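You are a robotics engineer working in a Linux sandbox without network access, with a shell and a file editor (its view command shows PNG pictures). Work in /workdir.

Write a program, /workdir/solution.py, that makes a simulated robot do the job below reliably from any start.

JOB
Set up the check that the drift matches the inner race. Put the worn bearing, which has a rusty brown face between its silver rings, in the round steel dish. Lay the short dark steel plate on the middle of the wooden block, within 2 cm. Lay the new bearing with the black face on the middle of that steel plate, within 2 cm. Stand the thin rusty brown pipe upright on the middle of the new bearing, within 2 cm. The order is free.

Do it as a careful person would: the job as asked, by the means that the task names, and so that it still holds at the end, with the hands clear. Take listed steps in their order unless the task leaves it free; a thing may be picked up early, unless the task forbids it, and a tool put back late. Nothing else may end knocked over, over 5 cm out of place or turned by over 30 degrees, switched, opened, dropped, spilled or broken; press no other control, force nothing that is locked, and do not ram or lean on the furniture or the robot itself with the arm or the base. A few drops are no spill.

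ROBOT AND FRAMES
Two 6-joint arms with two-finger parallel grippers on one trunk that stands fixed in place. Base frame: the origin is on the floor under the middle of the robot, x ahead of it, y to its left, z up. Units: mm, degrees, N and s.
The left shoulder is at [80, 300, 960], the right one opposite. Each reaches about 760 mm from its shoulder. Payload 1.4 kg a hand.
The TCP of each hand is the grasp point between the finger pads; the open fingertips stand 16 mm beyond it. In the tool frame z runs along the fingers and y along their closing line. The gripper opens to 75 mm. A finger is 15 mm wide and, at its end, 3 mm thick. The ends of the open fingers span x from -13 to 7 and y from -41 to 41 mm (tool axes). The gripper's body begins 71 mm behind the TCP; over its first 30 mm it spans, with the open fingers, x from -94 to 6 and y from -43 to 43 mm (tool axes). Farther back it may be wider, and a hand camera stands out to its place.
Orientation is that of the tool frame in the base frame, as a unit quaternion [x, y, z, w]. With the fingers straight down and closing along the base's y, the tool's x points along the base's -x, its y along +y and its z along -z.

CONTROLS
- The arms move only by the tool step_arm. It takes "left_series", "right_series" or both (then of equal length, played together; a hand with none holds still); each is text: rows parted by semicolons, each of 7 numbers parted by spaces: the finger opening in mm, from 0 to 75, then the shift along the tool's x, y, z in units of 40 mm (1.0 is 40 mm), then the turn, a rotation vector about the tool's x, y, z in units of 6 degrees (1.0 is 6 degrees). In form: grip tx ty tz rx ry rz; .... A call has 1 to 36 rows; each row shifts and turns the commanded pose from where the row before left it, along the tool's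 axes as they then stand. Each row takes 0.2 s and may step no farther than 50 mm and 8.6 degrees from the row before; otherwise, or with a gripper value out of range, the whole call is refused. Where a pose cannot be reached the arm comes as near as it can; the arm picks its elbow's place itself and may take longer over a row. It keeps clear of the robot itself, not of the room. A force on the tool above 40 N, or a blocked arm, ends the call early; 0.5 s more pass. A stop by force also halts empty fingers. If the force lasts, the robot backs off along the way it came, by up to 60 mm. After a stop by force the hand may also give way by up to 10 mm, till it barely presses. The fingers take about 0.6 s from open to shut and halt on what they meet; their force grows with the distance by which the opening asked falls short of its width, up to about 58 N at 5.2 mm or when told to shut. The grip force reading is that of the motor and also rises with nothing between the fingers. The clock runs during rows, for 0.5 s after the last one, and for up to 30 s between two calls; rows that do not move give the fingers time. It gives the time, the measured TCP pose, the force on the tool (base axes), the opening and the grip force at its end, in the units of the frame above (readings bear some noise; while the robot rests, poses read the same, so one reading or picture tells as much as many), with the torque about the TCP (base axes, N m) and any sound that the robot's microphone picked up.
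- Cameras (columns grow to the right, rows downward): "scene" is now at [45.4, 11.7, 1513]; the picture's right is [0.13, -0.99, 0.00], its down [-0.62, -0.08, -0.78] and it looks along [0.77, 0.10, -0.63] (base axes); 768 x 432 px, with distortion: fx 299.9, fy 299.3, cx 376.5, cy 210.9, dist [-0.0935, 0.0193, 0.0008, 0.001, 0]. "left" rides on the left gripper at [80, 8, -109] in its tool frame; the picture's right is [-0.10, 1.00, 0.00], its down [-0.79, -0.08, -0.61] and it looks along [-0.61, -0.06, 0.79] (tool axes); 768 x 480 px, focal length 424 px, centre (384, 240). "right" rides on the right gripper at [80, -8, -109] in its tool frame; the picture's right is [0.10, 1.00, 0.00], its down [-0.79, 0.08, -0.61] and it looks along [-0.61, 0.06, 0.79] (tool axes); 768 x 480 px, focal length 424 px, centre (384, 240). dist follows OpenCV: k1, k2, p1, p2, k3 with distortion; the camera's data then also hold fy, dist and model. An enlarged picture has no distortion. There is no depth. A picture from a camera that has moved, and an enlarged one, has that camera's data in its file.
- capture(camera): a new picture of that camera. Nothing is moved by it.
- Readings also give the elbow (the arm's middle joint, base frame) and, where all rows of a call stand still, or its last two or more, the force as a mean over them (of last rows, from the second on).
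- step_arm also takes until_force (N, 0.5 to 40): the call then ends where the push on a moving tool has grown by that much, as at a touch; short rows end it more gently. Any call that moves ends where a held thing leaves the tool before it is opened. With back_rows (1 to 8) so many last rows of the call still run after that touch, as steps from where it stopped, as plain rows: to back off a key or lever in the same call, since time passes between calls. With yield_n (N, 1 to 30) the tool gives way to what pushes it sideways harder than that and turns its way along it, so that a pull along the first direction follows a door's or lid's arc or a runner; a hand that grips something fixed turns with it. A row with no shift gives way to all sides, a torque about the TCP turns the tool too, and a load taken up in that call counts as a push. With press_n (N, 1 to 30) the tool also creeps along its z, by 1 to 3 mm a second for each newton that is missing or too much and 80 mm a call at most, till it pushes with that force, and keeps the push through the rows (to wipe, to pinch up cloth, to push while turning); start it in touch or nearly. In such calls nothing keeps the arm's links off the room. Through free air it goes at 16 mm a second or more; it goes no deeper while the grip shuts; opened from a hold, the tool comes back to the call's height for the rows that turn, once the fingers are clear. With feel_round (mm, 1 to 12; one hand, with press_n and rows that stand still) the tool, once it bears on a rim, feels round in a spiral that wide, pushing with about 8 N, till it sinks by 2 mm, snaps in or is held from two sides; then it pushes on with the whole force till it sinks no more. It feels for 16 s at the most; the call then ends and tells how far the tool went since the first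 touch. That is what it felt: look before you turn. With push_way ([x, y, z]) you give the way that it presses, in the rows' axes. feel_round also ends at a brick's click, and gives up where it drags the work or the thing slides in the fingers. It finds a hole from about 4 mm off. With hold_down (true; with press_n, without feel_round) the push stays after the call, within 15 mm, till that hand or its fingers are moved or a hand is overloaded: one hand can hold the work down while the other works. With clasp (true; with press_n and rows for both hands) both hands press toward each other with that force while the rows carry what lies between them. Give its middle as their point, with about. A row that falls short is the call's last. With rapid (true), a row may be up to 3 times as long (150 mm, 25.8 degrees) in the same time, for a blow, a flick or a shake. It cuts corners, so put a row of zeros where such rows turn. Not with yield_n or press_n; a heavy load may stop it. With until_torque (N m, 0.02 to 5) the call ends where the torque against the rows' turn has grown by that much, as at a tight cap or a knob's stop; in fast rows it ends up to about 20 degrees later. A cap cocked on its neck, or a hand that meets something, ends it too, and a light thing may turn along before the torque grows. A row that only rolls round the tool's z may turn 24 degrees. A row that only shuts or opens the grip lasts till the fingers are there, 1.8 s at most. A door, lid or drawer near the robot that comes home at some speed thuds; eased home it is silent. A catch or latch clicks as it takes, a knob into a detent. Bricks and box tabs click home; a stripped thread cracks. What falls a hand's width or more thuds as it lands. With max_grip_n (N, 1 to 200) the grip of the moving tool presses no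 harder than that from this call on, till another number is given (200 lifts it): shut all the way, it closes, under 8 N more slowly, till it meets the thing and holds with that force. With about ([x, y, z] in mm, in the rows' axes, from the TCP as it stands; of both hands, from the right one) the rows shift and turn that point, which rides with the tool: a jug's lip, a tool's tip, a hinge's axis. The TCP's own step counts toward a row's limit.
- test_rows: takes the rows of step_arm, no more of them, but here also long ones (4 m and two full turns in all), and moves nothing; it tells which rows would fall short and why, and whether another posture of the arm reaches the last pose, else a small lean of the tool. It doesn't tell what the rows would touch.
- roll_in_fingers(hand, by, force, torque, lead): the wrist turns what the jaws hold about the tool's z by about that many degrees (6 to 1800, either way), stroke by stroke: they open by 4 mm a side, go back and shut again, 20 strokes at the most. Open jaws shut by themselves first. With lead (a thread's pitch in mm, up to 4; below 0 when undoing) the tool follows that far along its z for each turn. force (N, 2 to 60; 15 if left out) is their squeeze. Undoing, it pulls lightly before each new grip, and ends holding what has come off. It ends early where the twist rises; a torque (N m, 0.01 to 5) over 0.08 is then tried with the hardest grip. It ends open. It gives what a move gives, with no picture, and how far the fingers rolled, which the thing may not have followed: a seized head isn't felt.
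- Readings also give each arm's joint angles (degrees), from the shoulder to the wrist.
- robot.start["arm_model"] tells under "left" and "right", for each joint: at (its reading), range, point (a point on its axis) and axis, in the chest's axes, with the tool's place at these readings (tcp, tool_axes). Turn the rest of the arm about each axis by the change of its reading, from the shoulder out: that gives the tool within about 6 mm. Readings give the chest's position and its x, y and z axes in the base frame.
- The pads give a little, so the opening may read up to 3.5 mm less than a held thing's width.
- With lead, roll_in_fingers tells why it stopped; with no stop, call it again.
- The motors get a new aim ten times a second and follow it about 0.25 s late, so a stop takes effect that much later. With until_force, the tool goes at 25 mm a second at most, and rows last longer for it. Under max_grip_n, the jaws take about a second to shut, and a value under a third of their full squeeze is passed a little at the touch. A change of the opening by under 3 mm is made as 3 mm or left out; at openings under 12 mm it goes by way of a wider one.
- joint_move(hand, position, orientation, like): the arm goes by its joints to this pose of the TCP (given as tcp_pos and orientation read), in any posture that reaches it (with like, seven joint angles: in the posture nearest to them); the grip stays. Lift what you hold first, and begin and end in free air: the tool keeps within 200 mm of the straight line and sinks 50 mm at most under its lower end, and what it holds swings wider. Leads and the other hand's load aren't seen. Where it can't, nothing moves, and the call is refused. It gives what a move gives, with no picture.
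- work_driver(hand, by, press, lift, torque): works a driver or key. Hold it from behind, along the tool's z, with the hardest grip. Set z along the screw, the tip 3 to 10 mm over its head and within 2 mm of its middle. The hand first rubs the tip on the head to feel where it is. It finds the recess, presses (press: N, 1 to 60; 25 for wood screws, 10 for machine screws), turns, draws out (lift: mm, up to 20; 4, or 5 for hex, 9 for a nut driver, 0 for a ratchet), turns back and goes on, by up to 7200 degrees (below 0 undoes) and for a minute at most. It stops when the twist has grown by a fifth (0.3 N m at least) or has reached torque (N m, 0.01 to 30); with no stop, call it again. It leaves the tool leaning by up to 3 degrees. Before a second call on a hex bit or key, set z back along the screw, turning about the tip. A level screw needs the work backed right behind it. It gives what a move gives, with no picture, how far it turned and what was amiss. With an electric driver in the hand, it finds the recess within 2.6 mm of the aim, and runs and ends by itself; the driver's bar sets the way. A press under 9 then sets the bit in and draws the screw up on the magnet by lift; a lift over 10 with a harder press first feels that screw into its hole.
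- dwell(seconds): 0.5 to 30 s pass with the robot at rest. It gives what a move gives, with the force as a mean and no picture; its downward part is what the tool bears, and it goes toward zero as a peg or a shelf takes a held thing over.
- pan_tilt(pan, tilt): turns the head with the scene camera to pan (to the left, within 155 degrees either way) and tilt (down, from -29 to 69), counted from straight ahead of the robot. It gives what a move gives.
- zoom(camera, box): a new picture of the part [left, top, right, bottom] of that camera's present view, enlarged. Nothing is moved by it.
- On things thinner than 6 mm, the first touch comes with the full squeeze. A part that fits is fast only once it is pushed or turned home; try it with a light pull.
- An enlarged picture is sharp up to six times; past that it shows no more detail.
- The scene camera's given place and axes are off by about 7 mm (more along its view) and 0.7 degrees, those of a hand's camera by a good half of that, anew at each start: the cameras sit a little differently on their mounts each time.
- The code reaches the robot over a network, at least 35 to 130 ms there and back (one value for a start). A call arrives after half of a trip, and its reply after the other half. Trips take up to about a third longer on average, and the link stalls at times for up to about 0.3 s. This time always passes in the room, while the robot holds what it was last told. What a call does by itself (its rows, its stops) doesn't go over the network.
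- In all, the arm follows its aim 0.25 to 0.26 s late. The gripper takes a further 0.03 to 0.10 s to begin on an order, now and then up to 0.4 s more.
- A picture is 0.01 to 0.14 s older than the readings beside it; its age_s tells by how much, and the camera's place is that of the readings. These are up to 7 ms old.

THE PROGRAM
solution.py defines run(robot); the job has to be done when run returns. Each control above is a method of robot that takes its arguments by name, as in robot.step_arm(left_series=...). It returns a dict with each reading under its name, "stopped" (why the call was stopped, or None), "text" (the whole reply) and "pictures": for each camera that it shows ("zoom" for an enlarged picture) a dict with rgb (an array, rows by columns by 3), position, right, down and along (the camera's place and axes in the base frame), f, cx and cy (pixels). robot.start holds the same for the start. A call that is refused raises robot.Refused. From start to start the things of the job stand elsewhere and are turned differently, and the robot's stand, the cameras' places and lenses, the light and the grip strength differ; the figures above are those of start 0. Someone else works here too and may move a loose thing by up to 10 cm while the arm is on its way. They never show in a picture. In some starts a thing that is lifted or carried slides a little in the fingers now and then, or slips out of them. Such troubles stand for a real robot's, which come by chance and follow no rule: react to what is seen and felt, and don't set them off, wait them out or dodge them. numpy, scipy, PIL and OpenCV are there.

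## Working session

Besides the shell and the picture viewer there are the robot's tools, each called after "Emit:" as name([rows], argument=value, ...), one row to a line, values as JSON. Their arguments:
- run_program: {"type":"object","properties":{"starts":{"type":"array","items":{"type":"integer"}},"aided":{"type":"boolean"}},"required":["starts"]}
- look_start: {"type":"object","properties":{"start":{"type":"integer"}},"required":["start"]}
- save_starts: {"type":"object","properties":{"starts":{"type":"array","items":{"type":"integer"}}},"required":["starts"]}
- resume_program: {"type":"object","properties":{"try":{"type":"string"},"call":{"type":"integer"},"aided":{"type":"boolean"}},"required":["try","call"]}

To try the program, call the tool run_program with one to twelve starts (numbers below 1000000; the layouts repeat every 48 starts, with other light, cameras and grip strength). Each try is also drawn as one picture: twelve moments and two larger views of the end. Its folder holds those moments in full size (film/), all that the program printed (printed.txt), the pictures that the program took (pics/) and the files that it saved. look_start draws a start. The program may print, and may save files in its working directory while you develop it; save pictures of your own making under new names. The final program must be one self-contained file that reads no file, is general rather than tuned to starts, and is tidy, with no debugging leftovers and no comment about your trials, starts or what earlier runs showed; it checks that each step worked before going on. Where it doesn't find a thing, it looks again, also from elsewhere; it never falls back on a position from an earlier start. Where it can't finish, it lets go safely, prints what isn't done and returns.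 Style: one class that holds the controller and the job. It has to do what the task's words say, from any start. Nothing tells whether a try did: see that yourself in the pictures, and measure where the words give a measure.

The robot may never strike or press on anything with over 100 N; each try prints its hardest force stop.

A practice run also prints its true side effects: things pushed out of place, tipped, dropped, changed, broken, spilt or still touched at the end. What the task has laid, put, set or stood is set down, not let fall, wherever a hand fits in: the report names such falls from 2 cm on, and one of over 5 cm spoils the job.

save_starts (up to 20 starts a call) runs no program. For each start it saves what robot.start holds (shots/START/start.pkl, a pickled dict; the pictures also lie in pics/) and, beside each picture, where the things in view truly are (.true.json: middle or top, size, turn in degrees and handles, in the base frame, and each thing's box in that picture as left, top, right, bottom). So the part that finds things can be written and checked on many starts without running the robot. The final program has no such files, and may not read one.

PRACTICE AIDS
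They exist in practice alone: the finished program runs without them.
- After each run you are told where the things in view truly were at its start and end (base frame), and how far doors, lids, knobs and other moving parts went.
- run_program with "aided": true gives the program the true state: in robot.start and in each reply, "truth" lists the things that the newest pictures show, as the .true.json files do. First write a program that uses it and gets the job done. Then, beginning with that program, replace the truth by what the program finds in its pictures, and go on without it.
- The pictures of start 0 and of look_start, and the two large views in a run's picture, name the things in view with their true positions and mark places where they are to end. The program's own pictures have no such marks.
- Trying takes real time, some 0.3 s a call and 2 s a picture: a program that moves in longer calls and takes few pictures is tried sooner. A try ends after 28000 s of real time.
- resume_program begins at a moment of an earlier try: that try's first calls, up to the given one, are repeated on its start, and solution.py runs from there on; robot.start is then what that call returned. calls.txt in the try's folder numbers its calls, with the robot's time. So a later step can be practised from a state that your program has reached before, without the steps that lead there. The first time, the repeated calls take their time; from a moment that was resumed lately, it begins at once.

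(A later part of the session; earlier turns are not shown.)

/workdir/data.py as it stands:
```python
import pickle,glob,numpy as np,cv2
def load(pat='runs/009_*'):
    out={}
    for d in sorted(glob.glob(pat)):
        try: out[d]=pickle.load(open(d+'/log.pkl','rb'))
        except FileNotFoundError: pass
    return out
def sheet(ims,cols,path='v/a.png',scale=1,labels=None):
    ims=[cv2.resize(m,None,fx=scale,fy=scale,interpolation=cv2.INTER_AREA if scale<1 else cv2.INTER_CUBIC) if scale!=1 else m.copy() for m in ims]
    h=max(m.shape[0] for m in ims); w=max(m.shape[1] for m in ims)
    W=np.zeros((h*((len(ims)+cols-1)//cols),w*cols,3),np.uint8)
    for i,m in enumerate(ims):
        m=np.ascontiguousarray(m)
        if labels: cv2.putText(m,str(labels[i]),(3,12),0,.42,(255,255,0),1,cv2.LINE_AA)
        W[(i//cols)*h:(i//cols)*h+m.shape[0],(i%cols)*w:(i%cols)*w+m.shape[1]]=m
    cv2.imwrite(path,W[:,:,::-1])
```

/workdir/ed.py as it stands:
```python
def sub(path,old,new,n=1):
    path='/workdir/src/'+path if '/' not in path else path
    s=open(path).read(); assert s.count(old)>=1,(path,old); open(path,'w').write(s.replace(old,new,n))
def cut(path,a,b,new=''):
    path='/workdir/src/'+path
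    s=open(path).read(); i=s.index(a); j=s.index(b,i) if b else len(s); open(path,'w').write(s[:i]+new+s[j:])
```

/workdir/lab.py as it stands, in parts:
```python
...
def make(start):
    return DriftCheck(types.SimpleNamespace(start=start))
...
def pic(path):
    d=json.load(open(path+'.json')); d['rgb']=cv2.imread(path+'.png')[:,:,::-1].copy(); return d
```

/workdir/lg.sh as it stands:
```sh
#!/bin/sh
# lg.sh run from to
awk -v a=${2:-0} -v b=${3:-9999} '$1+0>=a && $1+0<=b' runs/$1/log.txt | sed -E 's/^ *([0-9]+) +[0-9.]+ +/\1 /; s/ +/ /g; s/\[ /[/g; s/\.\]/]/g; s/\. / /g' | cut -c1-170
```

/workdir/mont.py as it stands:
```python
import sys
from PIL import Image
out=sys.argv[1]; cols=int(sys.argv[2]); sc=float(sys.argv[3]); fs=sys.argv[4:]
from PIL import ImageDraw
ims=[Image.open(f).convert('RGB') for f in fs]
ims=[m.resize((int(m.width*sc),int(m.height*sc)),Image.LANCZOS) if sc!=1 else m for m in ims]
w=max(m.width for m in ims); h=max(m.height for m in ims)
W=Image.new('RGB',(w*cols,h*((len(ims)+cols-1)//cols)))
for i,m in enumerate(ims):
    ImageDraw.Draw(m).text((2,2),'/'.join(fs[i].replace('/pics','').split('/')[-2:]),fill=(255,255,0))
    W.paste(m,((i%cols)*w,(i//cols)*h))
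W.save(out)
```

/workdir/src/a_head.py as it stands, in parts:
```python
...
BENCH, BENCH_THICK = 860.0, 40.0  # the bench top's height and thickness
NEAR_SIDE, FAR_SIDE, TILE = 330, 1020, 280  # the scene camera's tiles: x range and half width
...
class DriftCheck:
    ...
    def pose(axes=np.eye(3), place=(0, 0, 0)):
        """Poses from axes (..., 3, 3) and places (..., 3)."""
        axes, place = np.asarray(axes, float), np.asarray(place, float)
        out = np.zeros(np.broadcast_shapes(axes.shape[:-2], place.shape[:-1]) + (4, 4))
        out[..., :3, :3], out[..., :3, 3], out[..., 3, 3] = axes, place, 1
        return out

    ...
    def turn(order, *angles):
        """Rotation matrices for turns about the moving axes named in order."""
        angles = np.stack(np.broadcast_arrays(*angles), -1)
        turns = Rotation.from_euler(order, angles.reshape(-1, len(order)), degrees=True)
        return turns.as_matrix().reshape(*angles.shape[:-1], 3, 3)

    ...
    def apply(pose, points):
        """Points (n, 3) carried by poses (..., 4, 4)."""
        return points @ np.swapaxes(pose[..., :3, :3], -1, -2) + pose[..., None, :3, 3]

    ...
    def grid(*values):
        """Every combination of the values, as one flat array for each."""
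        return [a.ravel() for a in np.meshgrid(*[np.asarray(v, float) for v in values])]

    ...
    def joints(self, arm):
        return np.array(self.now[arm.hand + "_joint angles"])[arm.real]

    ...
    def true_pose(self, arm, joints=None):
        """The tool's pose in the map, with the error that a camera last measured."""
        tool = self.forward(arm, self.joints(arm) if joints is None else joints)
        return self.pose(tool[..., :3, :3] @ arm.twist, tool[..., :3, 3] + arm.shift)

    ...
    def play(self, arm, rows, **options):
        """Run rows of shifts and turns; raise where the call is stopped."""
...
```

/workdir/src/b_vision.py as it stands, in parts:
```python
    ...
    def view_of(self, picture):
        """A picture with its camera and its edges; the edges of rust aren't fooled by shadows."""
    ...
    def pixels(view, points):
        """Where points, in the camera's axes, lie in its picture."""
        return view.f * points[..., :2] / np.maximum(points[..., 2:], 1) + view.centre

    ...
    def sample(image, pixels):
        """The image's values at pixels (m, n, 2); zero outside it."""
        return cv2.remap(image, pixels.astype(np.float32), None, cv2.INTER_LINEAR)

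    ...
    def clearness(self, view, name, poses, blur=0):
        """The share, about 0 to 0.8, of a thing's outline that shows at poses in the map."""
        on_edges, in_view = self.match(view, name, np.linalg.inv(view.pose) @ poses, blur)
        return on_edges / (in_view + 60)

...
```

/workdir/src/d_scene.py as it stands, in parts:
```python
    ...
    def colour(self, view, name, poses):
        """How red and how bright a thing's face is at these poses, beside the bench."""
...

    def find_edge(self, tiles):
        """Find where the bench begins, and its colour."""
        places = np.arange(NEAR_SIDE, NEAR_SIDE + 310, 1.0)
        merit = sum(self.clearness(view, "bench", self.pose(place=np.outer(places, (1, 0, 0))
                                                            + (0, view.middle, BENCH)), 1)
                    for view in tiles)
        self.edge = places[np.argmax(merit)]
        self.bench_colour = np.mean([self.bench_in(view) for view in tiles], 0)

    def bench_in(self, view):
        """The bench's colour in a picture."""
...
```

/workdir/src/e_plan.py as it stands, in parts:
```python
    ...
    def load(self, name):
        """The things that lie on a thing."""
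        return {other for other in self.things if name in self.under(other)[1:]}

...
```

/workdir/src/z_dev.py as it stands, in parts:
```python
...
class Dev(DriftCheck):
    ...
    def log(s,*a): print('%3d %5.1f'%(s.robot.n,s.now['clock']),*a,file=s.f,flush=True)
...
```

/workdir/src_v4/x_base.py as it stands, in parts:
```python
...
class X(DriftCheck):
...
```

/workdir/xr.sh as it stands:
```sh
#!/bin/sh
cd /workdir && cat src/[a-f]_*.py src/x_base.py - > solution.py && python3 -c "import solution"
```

Emit:
run_program(starts=[139,140,141,142,143,144,145,146,147,150,154,171], aided=true)

```text
start 139: the program ran to its end; ended at 428 s after 246 calls; force stops 0; side effects: none; picture: runs/030_start139/film.png
truly, at the start (base frame, mm): worn bearing middle [644.0, 216.0, 866.0], turned 57.0 degrees; dish top [581.0, 341.0, 874.0], turned -177.0 degrees; short press plate middle [507.0, -31.0, 866.0], turned -90.0 degrees; hardwood block top [620.0, 77.0, 898.0], turned -90.0 degrees; new bearing middle [562.0, 199.0, 866.0], turned -115.0 degrees; steel drift pipe middle [524.0, -176.0, 872.0], turned -85.0 degrees; steel parts dish middle [581.0, 341.0, 881.0], turned -177.0 degrees; new bearing inner race middle [562.0, 199.0, 866.0], turned to 0.0 degrees (shut 0.0, open 360.0); worn bearing inner race middle [644.0, 216.0, 866.0], turned to 0.0 degrees (shut 0.0, open 360.0); hardwood block middle [620.0, 77.0, 879.0], turned -90.0 degrees
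truly, at the end (base frame, mm): worn bearing middle [587.0, 347.0, 880.0], turned 46.0 degrees; dish top [581.0, 341.0, 874.0], turned -177.0 degrees; short press plate middle [622.0, 76.0, 904.0], turned -31.0 degrees; hardwood block top [620.0, 77.0, 898.0], turned -90.0 degrees; new bearing middle [623.0, 77.0, 916.0], turned 8.0 degrees; steel drift pipe middle [625.0, 78.0, 990.0], turned 32.0 degrees; worn bearing inner race middle [587.0, 347.0, 880.0], turned to -0.0 degrees (shut 0.0, open 360.0); steel parts dish middle [581.0, 341.0, 881.0], turned -177.0 degrees; housing screw middle [715.0, -640.0, 864.0], turned -10.0 degrees; long nut driver middle [748.0, 487.0, 871.0], turned -90.0 degrees; housing screw middle [723.0, -675.0, 864.0], turned -1.0 degrees; housing screw middle [715.0, -710.0, 864.0], turned 8.0 degrees
truly, parts that move: new bearing inner race turns from 0 (shut) to 360 (open) degrees: 0 at the start, -3.6 to 1.7 on the way, -3.2 at the end; worn bearing inner race turns from 0 (shut) to 360 (open) degrees: 0 at the start, 0 to 0 on the way, -0 at the end; repair kit box lid turns from 0 (shut) to 150 (open) degrees: -0 at the start, -0 to -0 on the way, -0 at the end; shaft seal box lid turns from 0 (shut) to 150 (open) degrees: -0 at the start, -0 to -0 on the way, -0 at the end
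Looking again: the left arm was stopped: stopped in row 8 (left hand): the held thing left the tool; the commanded pose is now the measured one.

start 140: the program ran to its end; ended at 335 s after 189 calls; force stops 0; side effects: none; picture: runs/030_start140/film.png
truly, at the start (base frame, mm): worn bearing middle [635.0, 52.0, 866.0], turned -46.0 degrees; dish top [589.0, 256.0, 874.0], turned 62.0 degrees; short press plate middle [524.0, -92.0, 866.0], turned -90.0 degrees; hardwood block top [620.0, -75.0, 898.0], turned -90.0 degrees; new bearing middle [550.0, 46.0, 866.0], turned -76.0 degrees; steel drift pipe middle [524.0, -326.0, 872.0], turned -85.0 degrees; steel parts dish middle [589.0, 256.0, 881.0], turned 62.0 degrees; new bearing inner race middle [550.0, 46.0, 866.0], turned to 0.0 degrees (shut 0.0, open 360.0); hardwood block middle [620.0, -75.0, 879.0], turned -90.0 degrees; worn bearing inner race middle [635.0, 52.0, 866.0], turned to 0.0 degrees (shut 0.0, open 360.0); long nut driver middle [748.0, 337.0, 871.0], turned -90.0 degrees
truly, at the end (base frame, mm): worn bearing middle [600.0, 251.0, 880.0], turned -28.0 degrees; dish top [589.0, 256.0, 874.0], turned 62.0 degrees; short press plate middle [619.0, -73.0, 904.0], turned -160.0 degrees; hardwood block top [620.0, -75.0, 898.0], turned -90.0 degrees; new bearing middle [621.0, -73.0, 916.0], turned -97.0 degrees; steel drift pipe middle [622.0, -72.0, 990.0], turned 83.0 degrees; steel parts dish middle [589.0, 256.0, 881.0], turned 62.0 degrees; worn bearing inner race middle [600.0, 251.0, 880.0], turned to -0.0 degrees (shut 0.0, open 360.0); long nut driver middle [748.0, 337.0, 871.0], turned -90.0 degrees
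truly, parts that move: new bearing inner race turns from 0 (shut) to 360 (open) degrees: 0 at the start, -0.2 to 0.9 on the way, -0.2 at the end; worn bearing inner race turns from 0 (shut) to 360 (open) degrees: 0 at the start, 0 to 0 on the way, -0 at the end; repair kit box lid turns from 0 (shut) to 150 (open) degrees: -0 at the start, -0 to -0 on the way, -0 at the end; front puller jaw turns from -6 (shut) to 28 (open) degrees: -0.3 at the start, -0.3 to -0.3 on the way, -0.3 at the end; upper puller jaw turns from -6 (shut) to 28 (open) degrees: 21 at the start, 21 to 21 on the way, 21 at the end; puller spindle slides from -60 (shut) to 2 (open) mm: 0 at the start, 0 to 0 on the way, 0 at the end

start 141: the program ran to its end; ended at 565 s after 302 calls; force stops 1, the hardest at 40 N; side effects: none; picture: runs/030_start141/film.png
truly, at the start (base frame, mm): worn bearing middle [641.0, 94.0, 866.0], turned -59.0 degrees; dish top [609.0, 338.0, 874.0], turned -24.0 degrees; short press plate middle [513.0, 82.0, 866.0], turned -90.0 degrees; hardwood block top [620.0, -32.0, 898.0], turned -90.0 degrees; new bearing middle [571.0, 95.0, 866.0], turned 165.0 degrees; steel drift pipe middle [524.0, -276.0, 872.0], turned -85.0 degrees; steel parts dish middle [609.0, 338.0, 881.0], turned -24.0 degrees; new bearing inner race middle [571.0, 95.0, 866.0], turned to 0.0 degrees (shut 0.0, open 360.0); worn bearing inner race middle [641.0, 94.0, 866.0], turned to 0.0 degrees (shut 0.0, open 360.0); hardwood block middle [620.0, -32.0, 879.0], turned -90.0 degrees; long nut driver middle [748.0, 387.0, 871.0], turned -90.0 degrees
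truly, at the end (base frame, mm): worn bearing middle [609.0, 339.0, 880.0], turned -39.0 degrees; dish top [609.0, 338.0, 874.0], turned -24.0 degrees; short press plate middle [621.0, -32.0, 904.0], turned -150.0 degrees; hardwood block top [620.0, -32.0, 898.0], turned -90.0 degrees; new bearing middle [625.0, -34.0, 916.0], turned 157.0 degrees; steel drift pipe middle [627.0, -34.0, 990.0], turned 46.0 degrees; worn bearing inner race middle [609.0, 339.0, 880.0], turned to -0.0 degrees (shut 0.0, open 360.0); steel parts dish middle [609.0, 338.0, 881.0], turned -24.0 degrees; long nut driver middle [748.0, 387.0, 871.0], turned -90.0 degrees
truly, parts that move: new bearing inner race turns from 0 (shut) to 360 (open) degrees: 0 at the start, 0 to 1.1 on the way, 1.1 at the end; worn bearing inner race turns from 0 (shut) to 360 (open) degrees: 0 at the start, 0 to 0 on the way, -0 at the end; shaft seal box lid turns from 0 (shut) to 150 (open) degrees: -0 at the start, -0 to -0 on the way, -0 at the end; repair kit box lid turns from 0 (shut) to 150 (open) degrees: -0 at the start, -0 to -0 on the way, -0 at the end; front puller jaw turns from -6 (shut) to 28 (open) degrees: -0.3 at the start, -0.3 to -0.3 on the way, -0.3 at the end; upper puller jaw turns from -6 (shut) to 28 (open) degrees: 21 at the start, 21 to 21 on the way, 21 at the end; puller spindle slides from -60 (shut) to 2 (open) mm: 0 at the start, 0 to 0 on the way, 0 at the end
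Looking again: the right arm was stopped: stopped in row 1 (right hand): the force on the tool passed its limit at 40 N (the readings are from after the stop); the commanded pose is now the measured one.
Looking again: the right arm was stopped: stopped in row 6 (right hand): the held thing left the tool; the commanded pose is now the measured one.
Looking again: the pipe isn't seen where it was.

start 142: the program ran to its end; ended at 435 s after 153 calls; force stops 0; side effects: none; picture: runs/030_start142/film.png
truly, at the start (base frame, mm): worn bearing middle [691.0, 4.0, 866.0], turned -52.0 degrees; dish top [644.0, 252.0, 874.0], turned -39.0 degrees; short press plate middle [547.0, -134.0, 866.0], turned -90.0 degrees; hardwood block top [670.0, -123.0, 898.0], turned -90.0 degrees; new bearing middle [606.0, 13.0, 866.0], turned 131.0 degrees; steel drift pipe middle [574.0, -226.0, 872.0], turned -85.0 degrees; steel parts dish middle [644.0, 252.0, 881.0], turned -39.0 degrees; hardwood block middle [670.0, -123.0, 879.0], turned -90.0 degrees; new bearing inner race middle [606.0, 13.0, 866.0], turned to 0.0 degrees (shut 0.0, open 360.0); worn bearing inner race middle [691.0, 4.0, 866.0], turned to 0.0 degrees (shut 0.0, open 360.0); long nut driver middle [798.0, 437.0, 871.0], turned -90.0 degrees
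truly, at the end (base frame, mm): worn bearing middle [691.0, 4.0, 866.0], turned -52.0 degrees; dish top [644.0, 252.0, 874.0], turned -39.0 degrees; short press plate middle [547.0, -134.0, 866.0], turned -90.0 degrees; hardwood block top [670.0, -123.0, 898.0], turned -90.0 degrees; new bearing middle [606.0, 13.0, 866.0], turned 131.0 degrees; steel drift pipe middle [574.0, -226.0, 872.0], turned -85.0 degrees; steel parts dish middle [644.0, 252.0, 881.0], turned -39.0 degrees
truly, parts that move: new bearing inner race turns from 0 (shut) to 360 (open) degrees: 0 at the start, 0 to 0 on the way, 0 at the end; worn bearing inner race turns from 0 (shut) to 360 (open) degrees: 0 at the start, 0 to 0 on the way, 0 at the end
Looking again: the plate isn't seen where it was.
Looking again: the plate isn't seen where it was.
Looking again: the plate isn't seen where it was.
Looking again: the plate isn't seen where it was.
Looking again: the plate isn't seen where it was.
Looking again: the worn isn't seen where it was.
Not done: the plate isn't seen in its place on the block.
Not done: the new isn't seen in its place on the plate.
Not done: the worn isn't seen in its place on the dish.
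Not done: the pipe isn't seen in its place on the new.

start 143: the program ran to its end; ended at 405 s after 227 calls; force stops 0; side effects: none; picture: runs/030_start143/film.png
truly, at the start (base frame, mm): worn bearing middle [638.0, -44.0, 866.0], turned -135.0 degrees; dish top [571.0, 93.0, 874.0], turned 1.0 degrees; short press plate middle [524.0, -137.0, 866.0], turned -90.0 degrees; hardwood block top [620.0, -172.0, 898.0], turned -90.0 degrees; new bearing middle [570.0, -52.0, 866.0], turned -90.0 degrees; steel drift pipe middle [524.0, -276.0, 872.0], turned -85.0 degrees; hardwood block middle [620.0, -172.0, 879.0], turned -90.0 degrees; steel parts dish middle [571.0, 93.0, 881.0], turned 1.0 degrees; new bearing inner race middle [570.0, -52.0, 866.0], turned to 0.0 degrees (shut 0.0, open 360.0); worn bearing inner race middle [638.0, -44.0, 866.0], turned to 0.0 degrees (shut 0.0, open 360.0); long nut driver middle [748.0, 387.0, 871.0], turned -90.0 degrees
truly, at the end (base frame, mm): worn bearing middle [572.0, 96.0, 880.0], turned -106.0 degrees; dish top [571.0, 93.0, 874.0], turned 1.0 degrees; short press plate middle [621.0, -172.0, 904.0], turned -160.0 degrees; hardwood block top [620.0, -172.0, 898.0], turned -90.0 degrees; new bearing middle [621.0, -176.0, 916.0], turned -110.0 degrees; steel drift pipe middle [622.0, -175.0, 990.0], turned -43.0 degrees; long nut driver middle [748.0, 387.0, 871.0], turned -90.0 degrees; new bearing inner race middle [621.0, -176.0, 916.0], turned to -0.4 degrees (shut 0.0, open 360.0)
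truly, parts that move: new bearing inner race turns from 0 (shut) to 360 (open) degrees: 0 at the start, -0.4 to 0 on the way, -0.4 at the end; worn bearing inner race turns from 0 (shut) to 360 (open) degrees: 0 at the start, 0 to 0 on the way, 0 at the end

start 144: the program ran to its end; ended at 416 s after 235 calls; force stops 0; side effects: none; picture: runs/030_start144/film.png
truly, at the start (base frame, mm): worn bearing middle [656.0, 27.0, 866.0], turned -128.0 degrees; dish top [609.0, 263.0, 874.0], turned 113.0 degrees; short press plate middle [514.0, 19.0, 866.0], turned -90.0 degrees; hardwood block top [620.0, -84.0, 898.0], turned -90.0 degrees; new bearing middle [595.0, 30.0, 866.0], turned -179.0 degrees; steel drift pipe middle [524.0, -226.0, 872.0], turned -85.0 degrees; steel parts dish middle [609.0, 263.0, 881.0], turned 113.0 degrees; hardwood block middle [620.0, -84.0, 879.0], turned -90.0 degrees; new bearing inner race middle [595.0, 30.0, 866.0], turned to 0.0 degrees (shut 0.0, open 360.0); worn bearing inner race middle [656.0, 27.0, 866.0], turned to 0.0 degrees (shut 0.0, open 360.0); long nut driver middle [748.0, 437.0, 871.0], turned -90.0 degrees
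truly, at the end (base frame, mm): worn bearing middle [616.0, 265.0, 880.0], turned -112.0 degrees; dish top [609.0, 263.0, 874.0], turned 113.0 degrees; short press plate middle [621.0, -85.0, 904.0], turned -150.0 degrees; hardwood block top [620.0, -84.0, 898.0], turned -90.0 degrees; new bearing middle [623.0, -87.0, 916.0], turned -169.0 degrees; steel drift pipe middle [623.0, -89.0, 990.0], turned 119.0 degrees; steel parts dish middle [609.0, 263.0, 881.0], turned 113.0 degrees; worn bearing inner race middle [616.0, 265.0, 880.0], turned to -0.0 degrees (shut 0.0, open 360.0); long nut driver middle [748.0, 437.0, 871.0], turned -90.0 degrees; housing screw middle [715.0, -690.0, 864.0], turned -10.0 degrees
truly, parts that move: new bearing inner race turns from 0 (shut) to 360 (open) degrees: 0 at the start, -0.3 to 0.9 on the way, 0.9 at the end; worn bearing inner race turns from 0 (shut) to 360 (open) degrees: 0 at the start, 0 to 0 on the way, -0 at the end; repair kit box lid turns from 0 (shut) to 150 (open) degrees: -0 at the start, -0 to -0 on the way, -0 at the end; shaft seal box lid turns from 0 (shut) to 150 (open) degrees: -0 at the start, -0 to -0 on the way, -0 at the end; bearing box lid turns from 0 (shut) to 150 (open) degrees: -0 at the start, -0 to -0 on the way, -0 at the end
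Looking again: the left arm was stopped: stopped in row 7 (left hand): the held thing left the tool; the commanded pose is now the measured one.
Looking again: the pipe isn't seen where it was.

start 145: the program ran to its end; ended at 355 s after 192 calls; force stops 0; side effects: none; picture: runs/030_start145/film.png
truly, at the start (base frame, mm): worn bearing middle [646.0, 23.0, 866.0], turned -179.0 degrees; dish top [586.0, 183.0, 874.0], turned 171.0 degrees; short press plate middle [512.0, 29.0, 866.0], turned -90.0 degrees; hardwood block top [620.0, -84.0, 898.0], turned -90.0 degrees; new bearing middle [580.0, 13.0, 866.0], turned -2.0 degrees; steel drift pipe middle [524.0, -226.0, 872.0], turned -85.0 degrees; steel parts dish middle [586.0, 183.0, 881.0], turned 171.0 degrees; hardwood block middle [620.0, -84.0, 879.0], turned -90.0 degrees; new bearing inner race middle [580.0, 13.0, 866.0], turned to 0.0 degrees (shut 0.0, open 360.0); worn bearing inner race middle [646.0, 23.0, 866.0], turned to 0.0 degrees (shut 0.0, open 360.0); long nut driver middle [748.0, 437.0, 871.0], turned -90.0 degrees
truly, at the end (base frame, mm): worn bearing middle [588.0, 183.0, 880.0], turned -168.0 degrees; dish top [586.0, 183.0, 874.0], turned 171.0 degrees; short press plate middle [621.0, -83.0, 904.0], turned -150.0 degrees; hardwood block top [620.0, -84.0, 898.0], turned -90.0 degrees; new bearing middle [619.0, -86.0, 916.0], turned 20.0 degrees; steel drift pipe middle [617.0, -88.0, 990.0], turned 35.0 degrees; worn bearing inner race middle [588.0, 183.0, 880.0], turned to 0.0 degrees (shut 0.0, open 360.0); steel parts dish middle [586.0, 183.0, 881.0], turned 171.0 degrees; long nut driver middle [748.0, 437.0, 871.0], turned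 -90.0 degrees; housing screw middle [715.0, -690.0, 864.0], turned -10.0 degrees
truly, parts that move: new bearing inner race turns from 0 (shut) to 360 (open) degrees: 0 at the start, 0 to 1.4 on the way, 1.4 at the end; worn bearing inner race turns from 0 (shut) to 360 (open) degrees: 0 at the start, 0 to 0 on the way, 0 at the end

start 146: the program ran to its end; ended at 354 s after 206 calls; force stops 0; side effects: none; picture: runs/030_start146/film.png
truly, at the start (base frame, mm): worn bearing middle [604.0, 85.0, 866.0], turned -65.0 degrees; dish top [571.0, 286.0, 874.0], turned 98.0 degrees; short press plate middle [507.0, -116.0, 866.0], turned -90.0 degrees; hardwood block top [589.0, -50.0, 898.0], turned -90.0 degrees; new bearing middle [530.0, 67.0, 866.0], turned 95.0 degrees; steel drift pipe middle [524.0, -226.0, 872.0], turned -85.0 degrees; steel parts dish middle [571.0, 286.0, 881.0], turned 98.0 degrees; new bearing inner race middle [530.0, 67.0, 866.0], turned to 0.0 degrees (shut 0.0, open 360.0); worn bearing inner race middle [604.0, 85.0, 866.0], turned to 0.0 degrees (shut 0.0, open 360.0); hardwood block middle [589.0, -50.0, 879.0], turned -90.0 degrees; long nut driver middle [748.0, 437.0, 871.0], turned -90.0 degrees
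truly, at the end (base frame, mm): worn bearing middle [580.0, 289.0, 880.0], turned -46.0 degrees; dish top [571.0, 286.0, 874.0], turned 98.0 degrees; short press plate middle [591.0, -48.0, 904.0], turned -150.0 degrees; hardwood block top [589.0, -50.0, 898.0], turned -90.0 degrees; new bearing middle [590.0, -49.0, 916.0], turned 72.0 degrees; steel drift pipe middle [589.0, -51.0, 990.0], turned 4.0 degrees; steel parts dish middle [571.0, 286.0, 881.0], turned 98.0 degrees; worn bearing inner race middle [580.0, 289.0, 880.0], turned to -0.0 degrees (shut 0.0, open 360.0); long nut driver middle [748.0, 437.0, 871.0], turned -90.0 degrees; housing screw middle [715.0, -690.0, 864.0], turned -10.0 degrees
truly, parts that move: new bearing inner race turns from 0 (shut) to 360 (open) degrees: 0 at the start, -0.2 to 0 on the way, -0.1 at the end; worn bearing inner race turns from 0 (shut) to 360 (open) degrees: 0 at the start, 0 to 0 on the way, -0 at the end; front puller jaw turns from -6 (shut) to 28 (open) degrees: -0.3 at the start, -0.3 to -0.3 on the way, -0.3 at the end

start 147: the program ran to its end; ended at 506 s after 278 calls; force stops 0; side effects: none; picture: runs/030_start147/film.png
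truly, at the start (base frame, mm): worn bearing middle [636.0, 65.0, 866.0], turned -112.0 degrees; dish top [581.0, 225.0, 874.0], turned -46.0 degrees; short press plate middle [494.0, -92.0, 866.0], turned -90.0 degrees; hardwood block top [620.0, -90.0, 898.0], turned -90.0 degrees; new bearing middle [572.0, 45.0, 866.0], turned 13.0 degrees; steel drift pipe middle [524.0, -226.0, 872.0], turned -85.0 degrees; steel parts dish middle [581.0, 225.0, 881.0], turned -46.0 degrees; hardwood block middle [620.0, -90.0, 879.0], turned -90.0 degrees; new bearing inner race middle [572.0, 45.0, 866.0], turned to 0.0 degrees (shut 0.0, open 360.0); worn bearing inner race middle [636.0, 65.0, 866.0], turned to 0.0 degrees (shut 0.0, open 360.0); long nut driver middle [748.0, 437.0, 871.0], turned -90.0 degrees
truly, at the end (base frame, mm): worn bearing middle [588.0, 225.0, 880.0], turned -103.0 degrees; dish top [581.0, 225.0, 874.0], turned -46.0 degrees; short press plate middle [622.0, -89.0, 904.0], turned -150.0 degrees; hardwood block top [620.0, -90.0, 898.0], turned -90.0 degrees; new bearing middle [620.0, -90.0, 916.0], turned -3.0 degrees; steel drift pipe middle [620.0, -88.0, 990.0], turned -37.0 degrees; steel parts dish middle [581.0, 225.0, 881.0], turned -46.0 degrees; worn bearing inner race middle [588.0, 225.0, 880.0], turned to -0.0 degrees (shut 0.0, open 360.0); long nut driver middle [748.0, 437.0, 871.0], turned -90.0 degrees; housing screw middle [715.0, -690.0, 864.0], turned -10.0 degrees
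truly, parts that move: new bearing inner race turns from 0 (shut) to 360 (open) degrees: 0 at the start, -0.2 to 0.2 on the way, -0.2 at the end; worn bearing inner race turns from 0 (shut) to 360 (open) degrees: 0 at the start, 0 to 0 on the way, -0 at the end
Looking again: the right arm was stopped: stopped in row 5 (right hand): the held thing left the tool; the commanded pose is now the measured one.
Looking again: the right arm was stopped: stopped in row 6 (right hand): the held thing left the tool; the commanded pose is now the measured one.
Looking again: the right arm was stopped: stopped in row 1 (right hand): the held thing left the tool; the commanded pose is now the measured one.

start 150: the program ran to its end; ended at 834 s after 432 calls; force stops 0; side effects: none; picture: runs/030_start150/film.png
truly, at the start (base frame, mm): worn bearing middle [699.0, 203.0, 866.0], turned 59.0 degrees; short press plate middle [544.0, -1.0, 866.0], turned -90.0 degrees; hardwood block top [670.0, 75.0, 898.0], turned -90.0 degrees; new bearing middle [622.0, 215.0, 866.0], turned 4.0 degrees; steel drift pipe middle [574.0, -176.0, 872.0], turned -85.0 degrees; new bearing inner race middle [622.0, 215.0, 866.0], turned to 0.0 degrees (shut 0.0, open 360.0); steel parts dish middle [639.0, 399.0, 881.0], turned -77.0 degrees; worn bearing inner race middle [699.0, 203.0, 866.0], turned to 0.0 degrees (shut 0.0, open 360.0); hardwood block middle [670.0, 75.0, 879.0], turned -90.0 degrees
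truly, at the end (base frame, mm): worn bearing middle [763.0, 134.0, 866.0], turned 65.0 degrees; dish top [639.0, 399.0, 874.0], turned -77.0 degrees; short press plate middle [666.0, 74.0, 904.0], turned -19.0 degrees; hardwood block top [670.0, 75.0, 898.0], turned -90.0 degrees; new bearing middle [668.0, 69.0, 916.0], turned -7.0 degrees; steel drift pipe middle [669.0, 69.0, 990.0], turned 43.0 degrees; steel parts dish middle [639.0, 399.0, 881.0], turned -77.0 degrees
truly, parts that move: new bearing inner race turns from 0 (shut) to 360 (open) degrees: 0 at the start, -2.5 to 0 on the way, -1.7 at the end; worn bearing inner race turns from 0 (shut) to 360 (open) degrees: 0 at the start, 0 to 0 on the way, 0 at the end; shaft seal box lid turns from 0 (shut) to 150 (open) degrees: -0 at the start, -0 to -0 on the way, -0 at the end; repair kit box lid turns from 0 (shut) to 150 (open) degrees: -0 at the start, -0 to -0 on the way, -0 at the end; bearing box lid turns from 0 (shut) to 150 (open) degrees: -0 at the start, -0 to -0 on the way, -0 at the end; front puller jaw turns from -6 (shut) to 28 (open) degrees: -0.3 at the start, -0.3 to -0.3 on the way, -0.3 at the end; puller screw turns from -14400 (shut) to 480 (open) degrees: -0 at the start, -0 to -0 on the way, -0 at the end; upper puller jaw turns from -6 (shut) to 28 (open) degrees: 21 at the start, 21 to 21 on the way, 21 at the end
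Looking again: the worn isn't seen where it was.
Looking again: the right hand has no way to go on with the pipe.
Looking again: the right hand has no way to go on with the pipe.
Not done: the worn isn't seen in its place on the dish.

start 154: the program ran to its end; ended at 343 s after 194 calls; force stops 0; side effects: none; picture: runs/030_start154/film.png
truly, at the start (base frame, mm): worn bearing middle [650.0, -16.0, 866.0], turned -90.0 degrees; dish top [583.0, 217.0, 874.0], turned -32.0 degrees; short press plate middle [502.0, -86.0, 866.0], turned -90.0 degrees; hardwood block top [620.0, -136.0, 898.0], turned -90.0 degrees; new bearing middle [585.0, -33.0, 866.0], turned 98.0 degrees; steel drift pipe middle [524.0, -226.0, 872.0], turned -85.0 degrees; steel parts dish middle [583.0, 217.0, 881.0], turned -32.0 degrees; hardwood block middle [620.0, -136.0, 879.0], turned -90.0 degrees; new bearing inner race middle [585.0, -33.0, 866.0], turned to 0.0 degrees (shut 0.0, open 360.0); worn bearing inner race middle [650.0, -16.0, 866.0], turned to 0.0 degrees (shut 0.0, open 360.0); long nut driver middle [748.0, 437.0, 871.0], turned -90.0 degrees
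truly, at the end (base frame, mm): worn bearing middle [586.0, 219.0, 880.0], turned -79.0 degrees; dish top [583.0, 217.0, 874.0], turned -32.0 degrees; short press plate middle [621.0, -136.0, 904.0], turned -160.0 degrees; hardwood block top [620.0, -136.0, 898.0], turned -90.0 degrees; new bearing middle [622.0, -135.0, 916.0], turned 108.0 degrees; steel drift pipe middle [623.0, -135.0, 990.0], turned 15.0 degrees; worn bearing inner race middle [586.0, 219.0, 880.0], turned to 0.0 degrees (shut 0.0, open 360.0); steel parts dish middle [583.0, 217.0, 881.0], turned -32.0 degrees; long nut driver middle [748.0, 437.0, 871.0], turned -90.0 degrees; housing screw middle [715.0, -690.0, 864.0], turned -10.0 degrees
truly, parts that move: new bearing inner race turns from 0 (shut) to 360 (open) degrees: 0 at the start, 0 to 0.2 on the way, 0.2 at the end; worn bearing inner race turns from 0 (shut) to 360 (open) degrees: 0 at the start, 0 to 0 on the way, 0 at the end; front puller jaw turns from -6 (shut) to 28 (open) degrees: -0.3 at the start, -0.3 to -0.3 on the way, -0.3 at the end

start 171: the program ran to its end; ended at 455 s after 260 calls; force stops 0; side effects: none; picture: runs/030_start171/film.png
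truly, at the start (base frame, mm): worn bearing middle [692.0, 29.0, 866.0], turned 32.0 degrees; dish top [665.0, 184.0, 874.0], turned -144.0 degrees; short press plate middle [545.0, -55.0, 866.0], turned -90.0 degrees; hardwood block top [670.0, -109.0, 898.0], turned -90.0 degrees; new bearing middle [620.0, 34.0, 866.0], turned 157.0 degrees; steel drift pipe middle [574.0, -226.0, 872.0], turned -85.0 degrees; steel parts dish middle [665.0, 184.0, 881.0], turned -144.0 degrees; hardwood block middle [670.0, -109.0, 879.0], turned -90.0 degrees; new bearing inner race middle [620.0, 34.0, 866.0], turned to 0.0 degrees (shut 0.0, open 360.0); worn bearing inner race middle [692.0, 29.0, 866.0], turned to 0.0 degrees (shut 0.0, open 360.0); long nut driver middle [798.0, 437.0, 871.0], turned -90.0 degrees
truly, at the end (base frame, mm): worn bearing middle [667.0, 185.0, 880.0], turned 40.0 degrees; dish top [665.0, 184.0, 874.0], turned -144.0 degrees; short press plate middle [672.0, -107.0, 904.0], turned -160.0 degrees; hardwood block top [670.0, -109.0, 898.0], turned -90.0 degrees; new bearing middle [672.0, -109.0, 916.0], turned 146.0 degrees; steel drift pipe middle [673.0, -110.0, 990.0], turned -8.0 degrees
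truly, parts that move: new bearing inner race turns from 0 (shut) to 360 (open) degrees: 0 at the start, -1.9 to 0 on the way, -1.9 at the end; worn bearing inner race turns from 0 (shut) to 360 (open) degrees: 0 at the start, 0 to 4.7 on the way, 4.7 at the end; shaft seal box lid turns from 0 (shut) to 150 (open) degrees: -0 at the start, -0 to -0 on the way, -0 at the end; repair kit box lid turns from 0 (shut) to 150 (open) degrees: -0 at the start, -0 to -0 on the way, -0 at the end; front puller jaw turns from -6 (shut) to 28 (open) degrees: -0.3 at the start, -0.3 to -0.3 on the way, -0.3 at the end; puller spindle slides from -60 (shut) to 2 (open) mm: 0 at the start, 0 to 0 on the way, 0 at the end; upper puller jaw turns from -6 (shut) to 28 (open) degrees: 21 at the start, 21 to 21 on the way, 21 at the end
```

```bash
cd /workdir && ./lg.sh 030_start142 | head -14 | cut -c1-165; ./lg.sh 030_start142 | grep survey | tail -2 | cut -c1-165; echo; ./lg.sh 030_start150 | grep -E "MOVE|PRINT" | head -30; ./lg.sh 030_start150 | grep survey | sed -n '1p;3p;$p'; ls runs/030_start142/d0[01]*
```

```text
12 survey edge 342.0 block 0.35 [565 -270 879] dish 0.43 [647 255 881] plate 0.33 [474 140 866] new 0.64 [615 15 866] worn 0.24 MISSING pipe 0.26 MISSING
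14 located dish 0.45 tw [1.2 3 -7.2] sh [-6.2 -18.3 -5.6] q [-13 -24 94 81 90 0]
16 located plate 0.36 tw [-2.8 3.9 -4.2] sh [9.6 -19.2 -11.6] q [35 -9 84 75 90 -9]
19 located block 0.40 tw [4.5 1.3 0.9] sh [56.6 54.8 22.9] q [-13 -23 94 80 90 0]
21 located plate 0.18 tw [4.5 1.3 0.9] sh [56.6 54.8 22.9] q [30 -24 99 76 82 -7]
24 survey edge 342.0 block 0.35 [565 -270 879] dish 0.44 [647 255 881] plate 0.34 [474 139 866] new 0.64 [615 15 866] worn 0.23 MISSING pipe 0.43 [344 -13 873]
24 MOVE plate right 2 goal
26 located plate 0.29 tw [4.5 1.3 0.9] sh [56.6 54.8 22.9] q [36 40 66 57 60 -52]
26 PRINT Looking again: the plate isn't seen where it was.
32 survey edge 342.0 block 0.39 [565 -271 879] dish 0.48 [643 255 881] plate 0.37 [473 139 866] new 0.68 [615 15 866] worn 0.23 MISSING pipe 0.26 MISSING
34 located dish 0.43 tw [2.5 3 -6.2] sh [-1 -10.1 -10.2] q [-16 -23 94 78 90 -9]
36 located plate 0.40 tw [-3.9 4.1 -4.6] sh [6.6 -26.8 -9.5] q [38 -9 82 76 93 -6]
39 located block 0.40 tw [5.8 -1.5 1.2] sh [85.3 71.5 -3.8] q [-46 -29 102 84 71 -30]
41 located plate 0.20 tw [4.5 1.3 0.9] sh [56.6 54.8 22.9] q [28 -25 93 87 80 -9]
141 survey edge 342.0 block 0.36 [367 35 879] dish 0.49 [646 255 881] plate 0.37 [474 140 866] new 0.68 [615 15 866] worn 0.24 [478 145 892] pipe 0.27 MISSING
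153 survey edge 342.0 block 0.36 [367 35 879] dish 0.49 [646 255 881] plate 0.37 [474 140 866] new 0.68 [615 15 866] worn 0.24 [481 143 892] pipe 0.41 MISSING

18 MOVE worn left 2 goal
24 PRINT Looking again: the worn isn't seen where it was.
31 MOVE plate left 5 goal
68 MOVE new left 4 goal
103 MOVE worn left 18 ('DRAG', array([-61.3, 51.4, 0 ]))
120 MOVE worn left 19 ('DRAG', array([-61.3, 51.4, 0 ]))
142 MOVE worn left 19 ('DRAG', array([-61.3, 51.4, 0 ]))
162 MOVE worn left 19 ('DRAG', array([-61.3, 51.4, 0 ]))
184 MOVE worn left 20 ('DRAG', array([-61.3, 51.4, 0 ]))
202 MOVE worn left 20 ('DRAG', array([-61.3, 51.4, 0 ]))
219 MOVE worn left 20 ('DRAG', array([-61.3, 51.4, 0 ]))
238 MOVE worn left 20 ('DRAG', array([-61.3, 51.4, 0 ]))
257 MOVE pipe right 41 ('via', array([605., -350]), np.float64(-120.0))
286 MOVE pipe right 20 goal
326 PRINT Looking again: the right hand has no way to go on with the pipe.
346 MOVE pipe right 18 goal
364 PRINT Looking again: the right hand has no way to go on with the pipe.
381 MOVE pipe right 21 goal
432 PRINT Not done: the worn isn't seen in its place on the dish.
12 survey edge 535.0 block 0.67 [675 76 879] dish 0.40 [644 400 881] plate 0.60 [549 -1 866] new 0.70 [627 216 866] worn 0.66 [705 204 866] pipe 0.54 [578 -176 873]
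68 survey edge 535.0 block 0.73 [675 76 879] dish 0.46 [644 400 881] plate 0.74 [673 75 904] new 0.72 [627 216 866] worn 0.63 [767 132 866] pipe 0.49 [577 -176 873]
432 survey edge 535.0 block 0.73 [675 76 879] dish 0.46 [644 400 881] plate 0.74 [673 75 904] new 0.61 [674 69 916] worn 0.65 [770 135 866] pipe 0.69 [676 70 990]
runs/030_start142/d012_survey0.jpg
runs/030_start142/d012_survey1.jpg
runs/030_start142/d014_loc_dish.jpg
runs/030_start142/d016_loc_plate.jpg
runs/030_start142/d019_loc_block.jpg
```

```bash
cd /workdir && ls runs/030_start142/pics | head -12; python3 mont.py v/s.png 2 1 $(ls runs/030_start142/pics/*zoom.png | head -2); ./lg.sh 030_start150 103 162 | cut -c1-150
```

```text
000_left.json
000_left.png
000_right.json
000_right.png
000_scene.json
000_scene.png
007_scene.json
007_scene.png
008_zoom.json
008_zoom.png
009_zoom.json
009_zoom.png
103 survey edge 535.0 block 0.73 [675 76 879] dish 0.45 [644 400 881] plate 0.73 [673 75 904] new 0.74 [674 69 916] worn 0.67 [767 132 866] pipe 0.51 
103 MOVE worn left 18 ('DRAG', array([-61.3, 51.4, 0 ]))
105 located worn 0.68 tw [1.4 -1 -1.3] sh [-0.9 0.7 8.1] q [11 54 56 16 86 87]
108 located worn 0.68 tw [1.4 -0.5 -1.3] sh [-1.8 -1.3 7.1] q [8 68 38 16 85 86]
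111 closing err [0.4 1.2 6.9] [-0 -0.1 -0.2] F [-6.9, 1.5, 1.0] q [8 72 36 19 85 85]
112 closing err [-49.8 51.5 -16.6] [-2.3 -10 -1.5] F [7.7, -3.0, 4.7] q [2 56 82 -21 78 83]
120 survey edge 535.0 block 0.74 [675 76 879] dish 0.45 [644 400 881] plate 0.75 [673 75 904] new 0.73 [674 70 916] worn 0.67 [768 132 866] pipe 0.54 
120 MOVE worn left 19 ('DRAG', array([-61.3, 51.4, 0 ]))
122 located worn 0.66 tw [2 -0.4 -1.3] sh [-1.8 1.3 8 ] q [11 54 56 16 87 87]
128 located worn 0.64 tw [1.5 -0.3 -1.5] sh [-1.4 -1.1 6.5] q [8 72 32 21 86 86]
133 closing err [-0 -0.4 5.4] [0.2 -0.1 -0.1] F [-0.4, -0.3, 1.7] q [8 72 36 19 86 85]
134 closing err [-50.6 51 -16.4] [-2.3 -9.8 -1.3] F [10.2, -2.4, 3.2] q [3 55 82 -21 79 83]
142 survey edge 535.0 block 0.74 [675 76 879] dish 0.46 [644 399 881] plate 0.75 [673 75 904] new 0.72 [674 70 916] worn 0.61 [768 133 866] pipe 0.51 
142 MOVE worn left 19 ('DRAG', array([-61.3, 51.4, 0 ]))
144 located worn 0.66 tw [2 -0.6 -1.4] sh [-1.1 0.5 8.5] q [11 53 58 15 86 86]
149 located worn 0.67 tw [1.6 -0.4 -1.4] sh [-1.6 -0.7 7 ] q [8 71 33 21 85 85]
153 closing err [0.1 0.4 3.1] [0.1 0.2 -0.1] F [7.8, -0.9, -0.2] q [8 73 34 20 85 85]
154 closing err [-50.1 49.7 -16.8] [-2.7 -9.9 -0.9] F [5.6, -3.8, 6.7] q [3 56 82 -21 79 84]
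162 survey edge 535.0 block 0.73 [675 76 879] dish 0.45 [644 400 881] plate 0.75 [673 75 904] new 0.72 [674 69 916] worn 0.65 [768 133 866] pipe 0.50 
162 MOVE worn left 19 ('DRAG', array([-61.3, 51.4, 0 ]))
```

View /workdir/v/s.png

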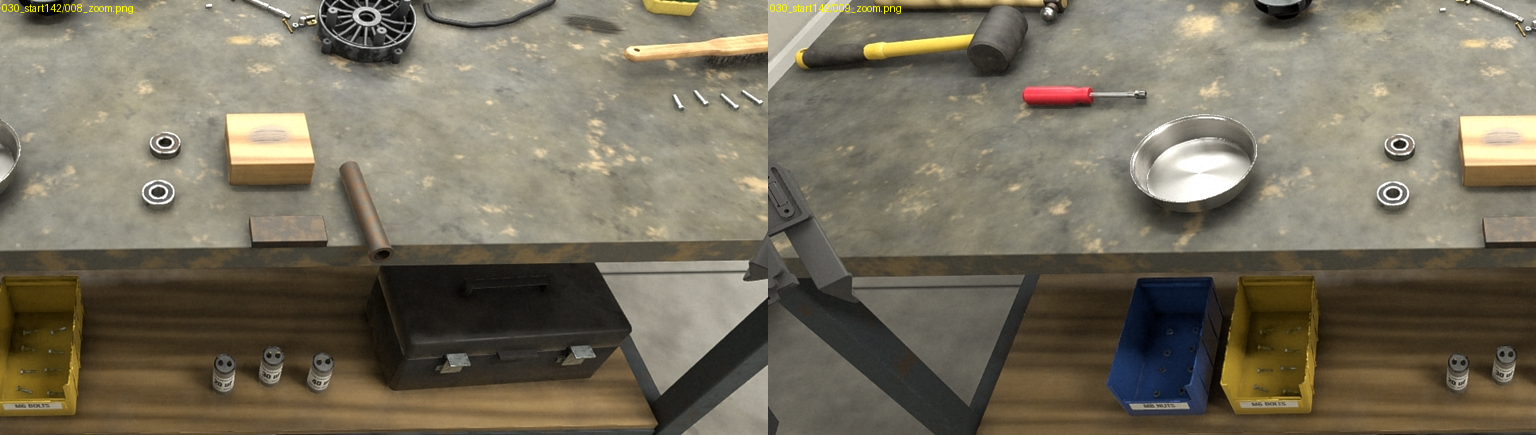

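```bash
cd /workdir && cat > t7.py <<'EOF'
from lab import *
J=make(pickle.load(open('shots/0/start.pkl','rb')))
places = np.arange(NEAR_SIDE, NEAR_SIDE + 310, 1.0); out=[]
for d in sorted(glob.glob('runs/02[0679]_*')+glob.glob('runs/030_*')):
    zs=sorted(glob.glob(d+'/pics/*zoom.png'))[:2]; views=[]
    for z,y in zip(zs,(-200,240)):
        v=J.view_of(pic(z[:-4])); v.middle=y; views.append(v)
    row=[]
    for yaws in ((0,),np.arange(-2,2.1,.25)):
        x,yaw=J.grid(places,yaws); base=J.pose(J.turn('Z',yaw),np.c_[x,0*x,0*x+BENCH])
        m=sum(J.clearness(v,'bench',base@J.pose(place=(0,v.middle,0)),1) for v in views)
        b=np.argmax(m); row+=[x[b],yaw[b],m[b],m[np.abs(x-x[b])>40].max()]
    def col(xs):
        P=np.transpose(J.grid(xs,np.arange(-240,240,10),[BENCH]))
        return np.log(np.median(np.vstack([J.sample(v.rgb,J.pixels(v,J.apply(np.linalg.inv(v.pose),P+(0,v.middle,0)))[None])[0] for v in views]),0)+5)
    far=col(np.arange(660,800,10)); dd=[col(e+np.arange(10,60,5))-far for e in (row[4],row[4]-100)]
    out.append(row+[np.abs(a-a.mean()).sum() for a in dd]+[a.mean() for a in dd])
    if row[2]-row[3]<.25 or row[6]-row[7]<.3: print(d[5:],np.round(out[-1],2).tolist())
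O=np.array(out); print(len(O),'min',O.min(0).round(2).tolist(),'\nmax',O.max(0).round(2).tolist(),'\nmargin',(O[:,6]-O[:,7]).min())
EOF
python3 t7.py
```

```text
020_start111 [547.0, 0.0, 1.42, 1.29, 547.0, 0.5, 1.73, 1.31, 0.01, 0.46, -0.09, -1.28]
030_start142 [342.0, 0.0, 1.04, 0.9, 539.0, 1.0, 1.77, 1.21, 0.01, 0.46, -0.1, -1.33]
58 min [342.0, 0.0, 0.85, 0.35, 370.0, -1.0, 1.56, 0.35, 0.0, 0.07, -0.15, -3.42] 
max [547.0, 0.0, 2.04, 1.33, 547.0, 1.0, 2.07, 1.33, 0.04, 0.51, -0.07, -1.28] 
margin 0.42174941362390395
```

```bash
cd /workdir && cat > /tmp/e5.py <<'EOF'
import sys; sys.path.insert(0,'/workdir')
from ed import *
cut('d_scene.py','    def find_edge(','        self.bench_colour = np.mean','''    def find_edge(self, tiles):
        """Find where the bench begins, and its colour.

        The edge may show a little askew. Of two such edges, the nearer is that of a shelf below."""
        x, yaw = self.grid(np.arange(NEAR_SIDE, NEAR_SIDE + 310), np.arange(-2, 2.1, 0.25))
        edges = self.pose(self.turn("Z", yaw), np.outer(x, (1, 0, 0)) + (0, 0, BENCH))
        merit = sum(self.clearness(view, "bench", edges @ self.pose(place=(0, view.middle, 0)), 1)
                    for view in tiles)
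        self.edge = x[np.argmax(merit + x / 400)]
''')
EOF
python3 /tmp/e5.py; sed -n 108,113p runs/030_start150/calls.txt; sh xr.sh <<'EOF'
def run(robot):
    s=X(robot,'left'); arm=s.arm
    def look(tag,pic=True):
        r=robot.zoom(camera="scene", box=[300,120,400,190]) if pic else {}
        T={a['name']:a for a in r.get('truth') or [] if 'centre' in a}
        print(tag,np.array(s.now['left_tcp_pos']),s.joints(arm),'F',s.now['left_contact_force'],T.get('worn bearing',{}).get('centre'))
    look('start'); robot.capture(camera='left')
    axes=s.true_pose(arm)[:3,:3]; shift=np.array([-61.3,51.4,0]); L=80
    s.play(arm,np.zeros((5,6)),press_n=6,push_way=(-axes[2]).tolist()); look('pressed'); robot.capture(camera='left')
    for k in range(3):
        rows=np.zeros((5,6)); rows[:,:3]=shift/L*25@axes/40/5
        s.play(arm,rows,press_n=6,push_way=(-axes[2]).tolist()); look('drag'); robot.capture(camera='left')
EOF
```

```text
108 200.7 s capture
109 202.3 s step_arm
110 203.5 s step_arm
111 204.9 s step_arm
112 210.9 s step_arm
113 213.1 s step_arm
```

Emit:
resume_program(try="030_start150", call=111, aided=true)

```text
start 150: the program ran to its end; ended at 213 s after 14 calls; force stops 0; side effects: none; picture: runs/031_start150/film.png
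truly, at the start (base frame, mm): worn bearing middle [699.0, 203.0, 866.0], turned 59.0 degrees; short press plate middle [544.0, -1.0, 866.0], turned -90.0 degrees; hardwood block top [670.0, 75.0, 898.0], turned -90.0 degrees; new bearing middle [622.0, 215.0, 866.0], turned 4.0 degrees; steel drift pipe middle [574.0, -176.0, 872.0], turned -85.0 degrees; new bearing inner race middle [622.0, 215.0, 866.0], turned to 0.0 degrees (shut 0.0, open 360.0); steel parts dish middle [639.0, 399.0, 881.0], turned -77.0 degrees; worn bearing inner race middle [699.0, 203.0, 866.0], turned to 0.0 degrees (shut 0.0, open 360.0); hardwood block middle [670.0, 75.0, 879.0], turned -90.0 degrees
truly, at the end (base frame, mm): worn bearing middle [761.0, 132.0, 866.0], turned 65.0 degrees; short press plate middle [666.0, 74.0, 904.0], turned -19.0 degrees; hardwood block top [670.0, 75.0, 898.0], turned -90.0 degrees; new bearing middle [668.0, 69.0, 916.0], turned -7.0 degrees; steel drift pipe middle [574.0, -176.0, 872.0], turned -85.0 degrees; worn bearing inner race middle [761.0, 132.0, 866.0], turned to 0.0 degrees (shut 0.0, open 360.0); hardwood block middle [670.0, 75.0, 879.0], turned -90.0 degrees; new bearing inner race middle [668.0, 69.0, 916.0], turned to -0.0 degrees (shut 0.0, open 360.0); steel parts dish middle [639.0, 399.0, 881.0], turned -77.0 degrees; pump impeller middle [1014.0, 234.0, 904.0], turned -90.0 degrees; worn shaft seal middle [1014.0, 234.0, 912.0], turned -90.0 degrees; long nut driver middle [798.0, 487.0, 871.0], turned -90.0 degrees; small spacer middle [1010.0, -18.0, 863.0], turned -76.0 degrees; repair kit box middle [1085.0, 111.0, 900.0], turned -93.0 degrees; repair kit box lid middle [1081.0, 111.0, 940.0], turned to -0.0 degrees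 (shut 0.0, open 150.0); shaft seal box middle [1088.0, 150.0, 967.0], turned -99.0 degrees
truly, parts that move: new bearing inner race turns from 0 (shut) to 360 (open) degrees: 0 at the start, 0 to 0 on the way, -0 at the end; worn bearing inner race turns from 0 (shut) to 360 (open) degrees: 0 at the start, 0 to 0 on the way, 0 at the end; shaft seal box lid turns from 0 (shut) to 150 (open) degrees: -0 at the start, -0 to -0 on the way, -0 at the end; repair kit box lid turns from 0 (shut) to 150 (open) degrees: -0 at the start, -0 to -0 on the way, -0 at the end; bearing box lid turns from 0 (shut) to 150 (open) degrees: -0 at the start, -0 to -0 on the way, -0 at the end
start [755.  144.8 884.2] [ 7.8 71.6 35.9 19.  84.8 85.3] F [-7.9, 0.2, 1.0] [761.0, 132.0, 866.0]
pressed [756.8 144.8 877.2] [ 7.8 72.  37.3 16.3 84.8 85.3] F [5.0, -1.0, 1.6] [761.0, 132.0, 866.0]
drag [748.7 158.9 874.7] [ 6.5 65.4 54.4  1.8 83.7 85.1] F [9.8, -1.1, 1.3] [761.0, 132.0, 866.0]
drag [731.5 168.3 862.8] [ 5.6 61.5 65.6 -6.3 82.2 84.1] F [11.2, -2.7, 0.6] [761.0, 132.0, 866.0]
drag [717.6 179.3 861.1] [  4.3  58.2  74.7 -14.4  80.5  83.2] F [8.7, -3.9, 1.8] [761.0, 132.0, 866.0]
```

```bash
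cd /workdir && python3 mont.py v/s.png 4 0.6 $(ls runs/031_start150/pics/*zoom.png | tail -5 | head -4) $(ls runs/031_start150/pics/*left.png | tail -5 | head -4)
```

```text
(no output)
```

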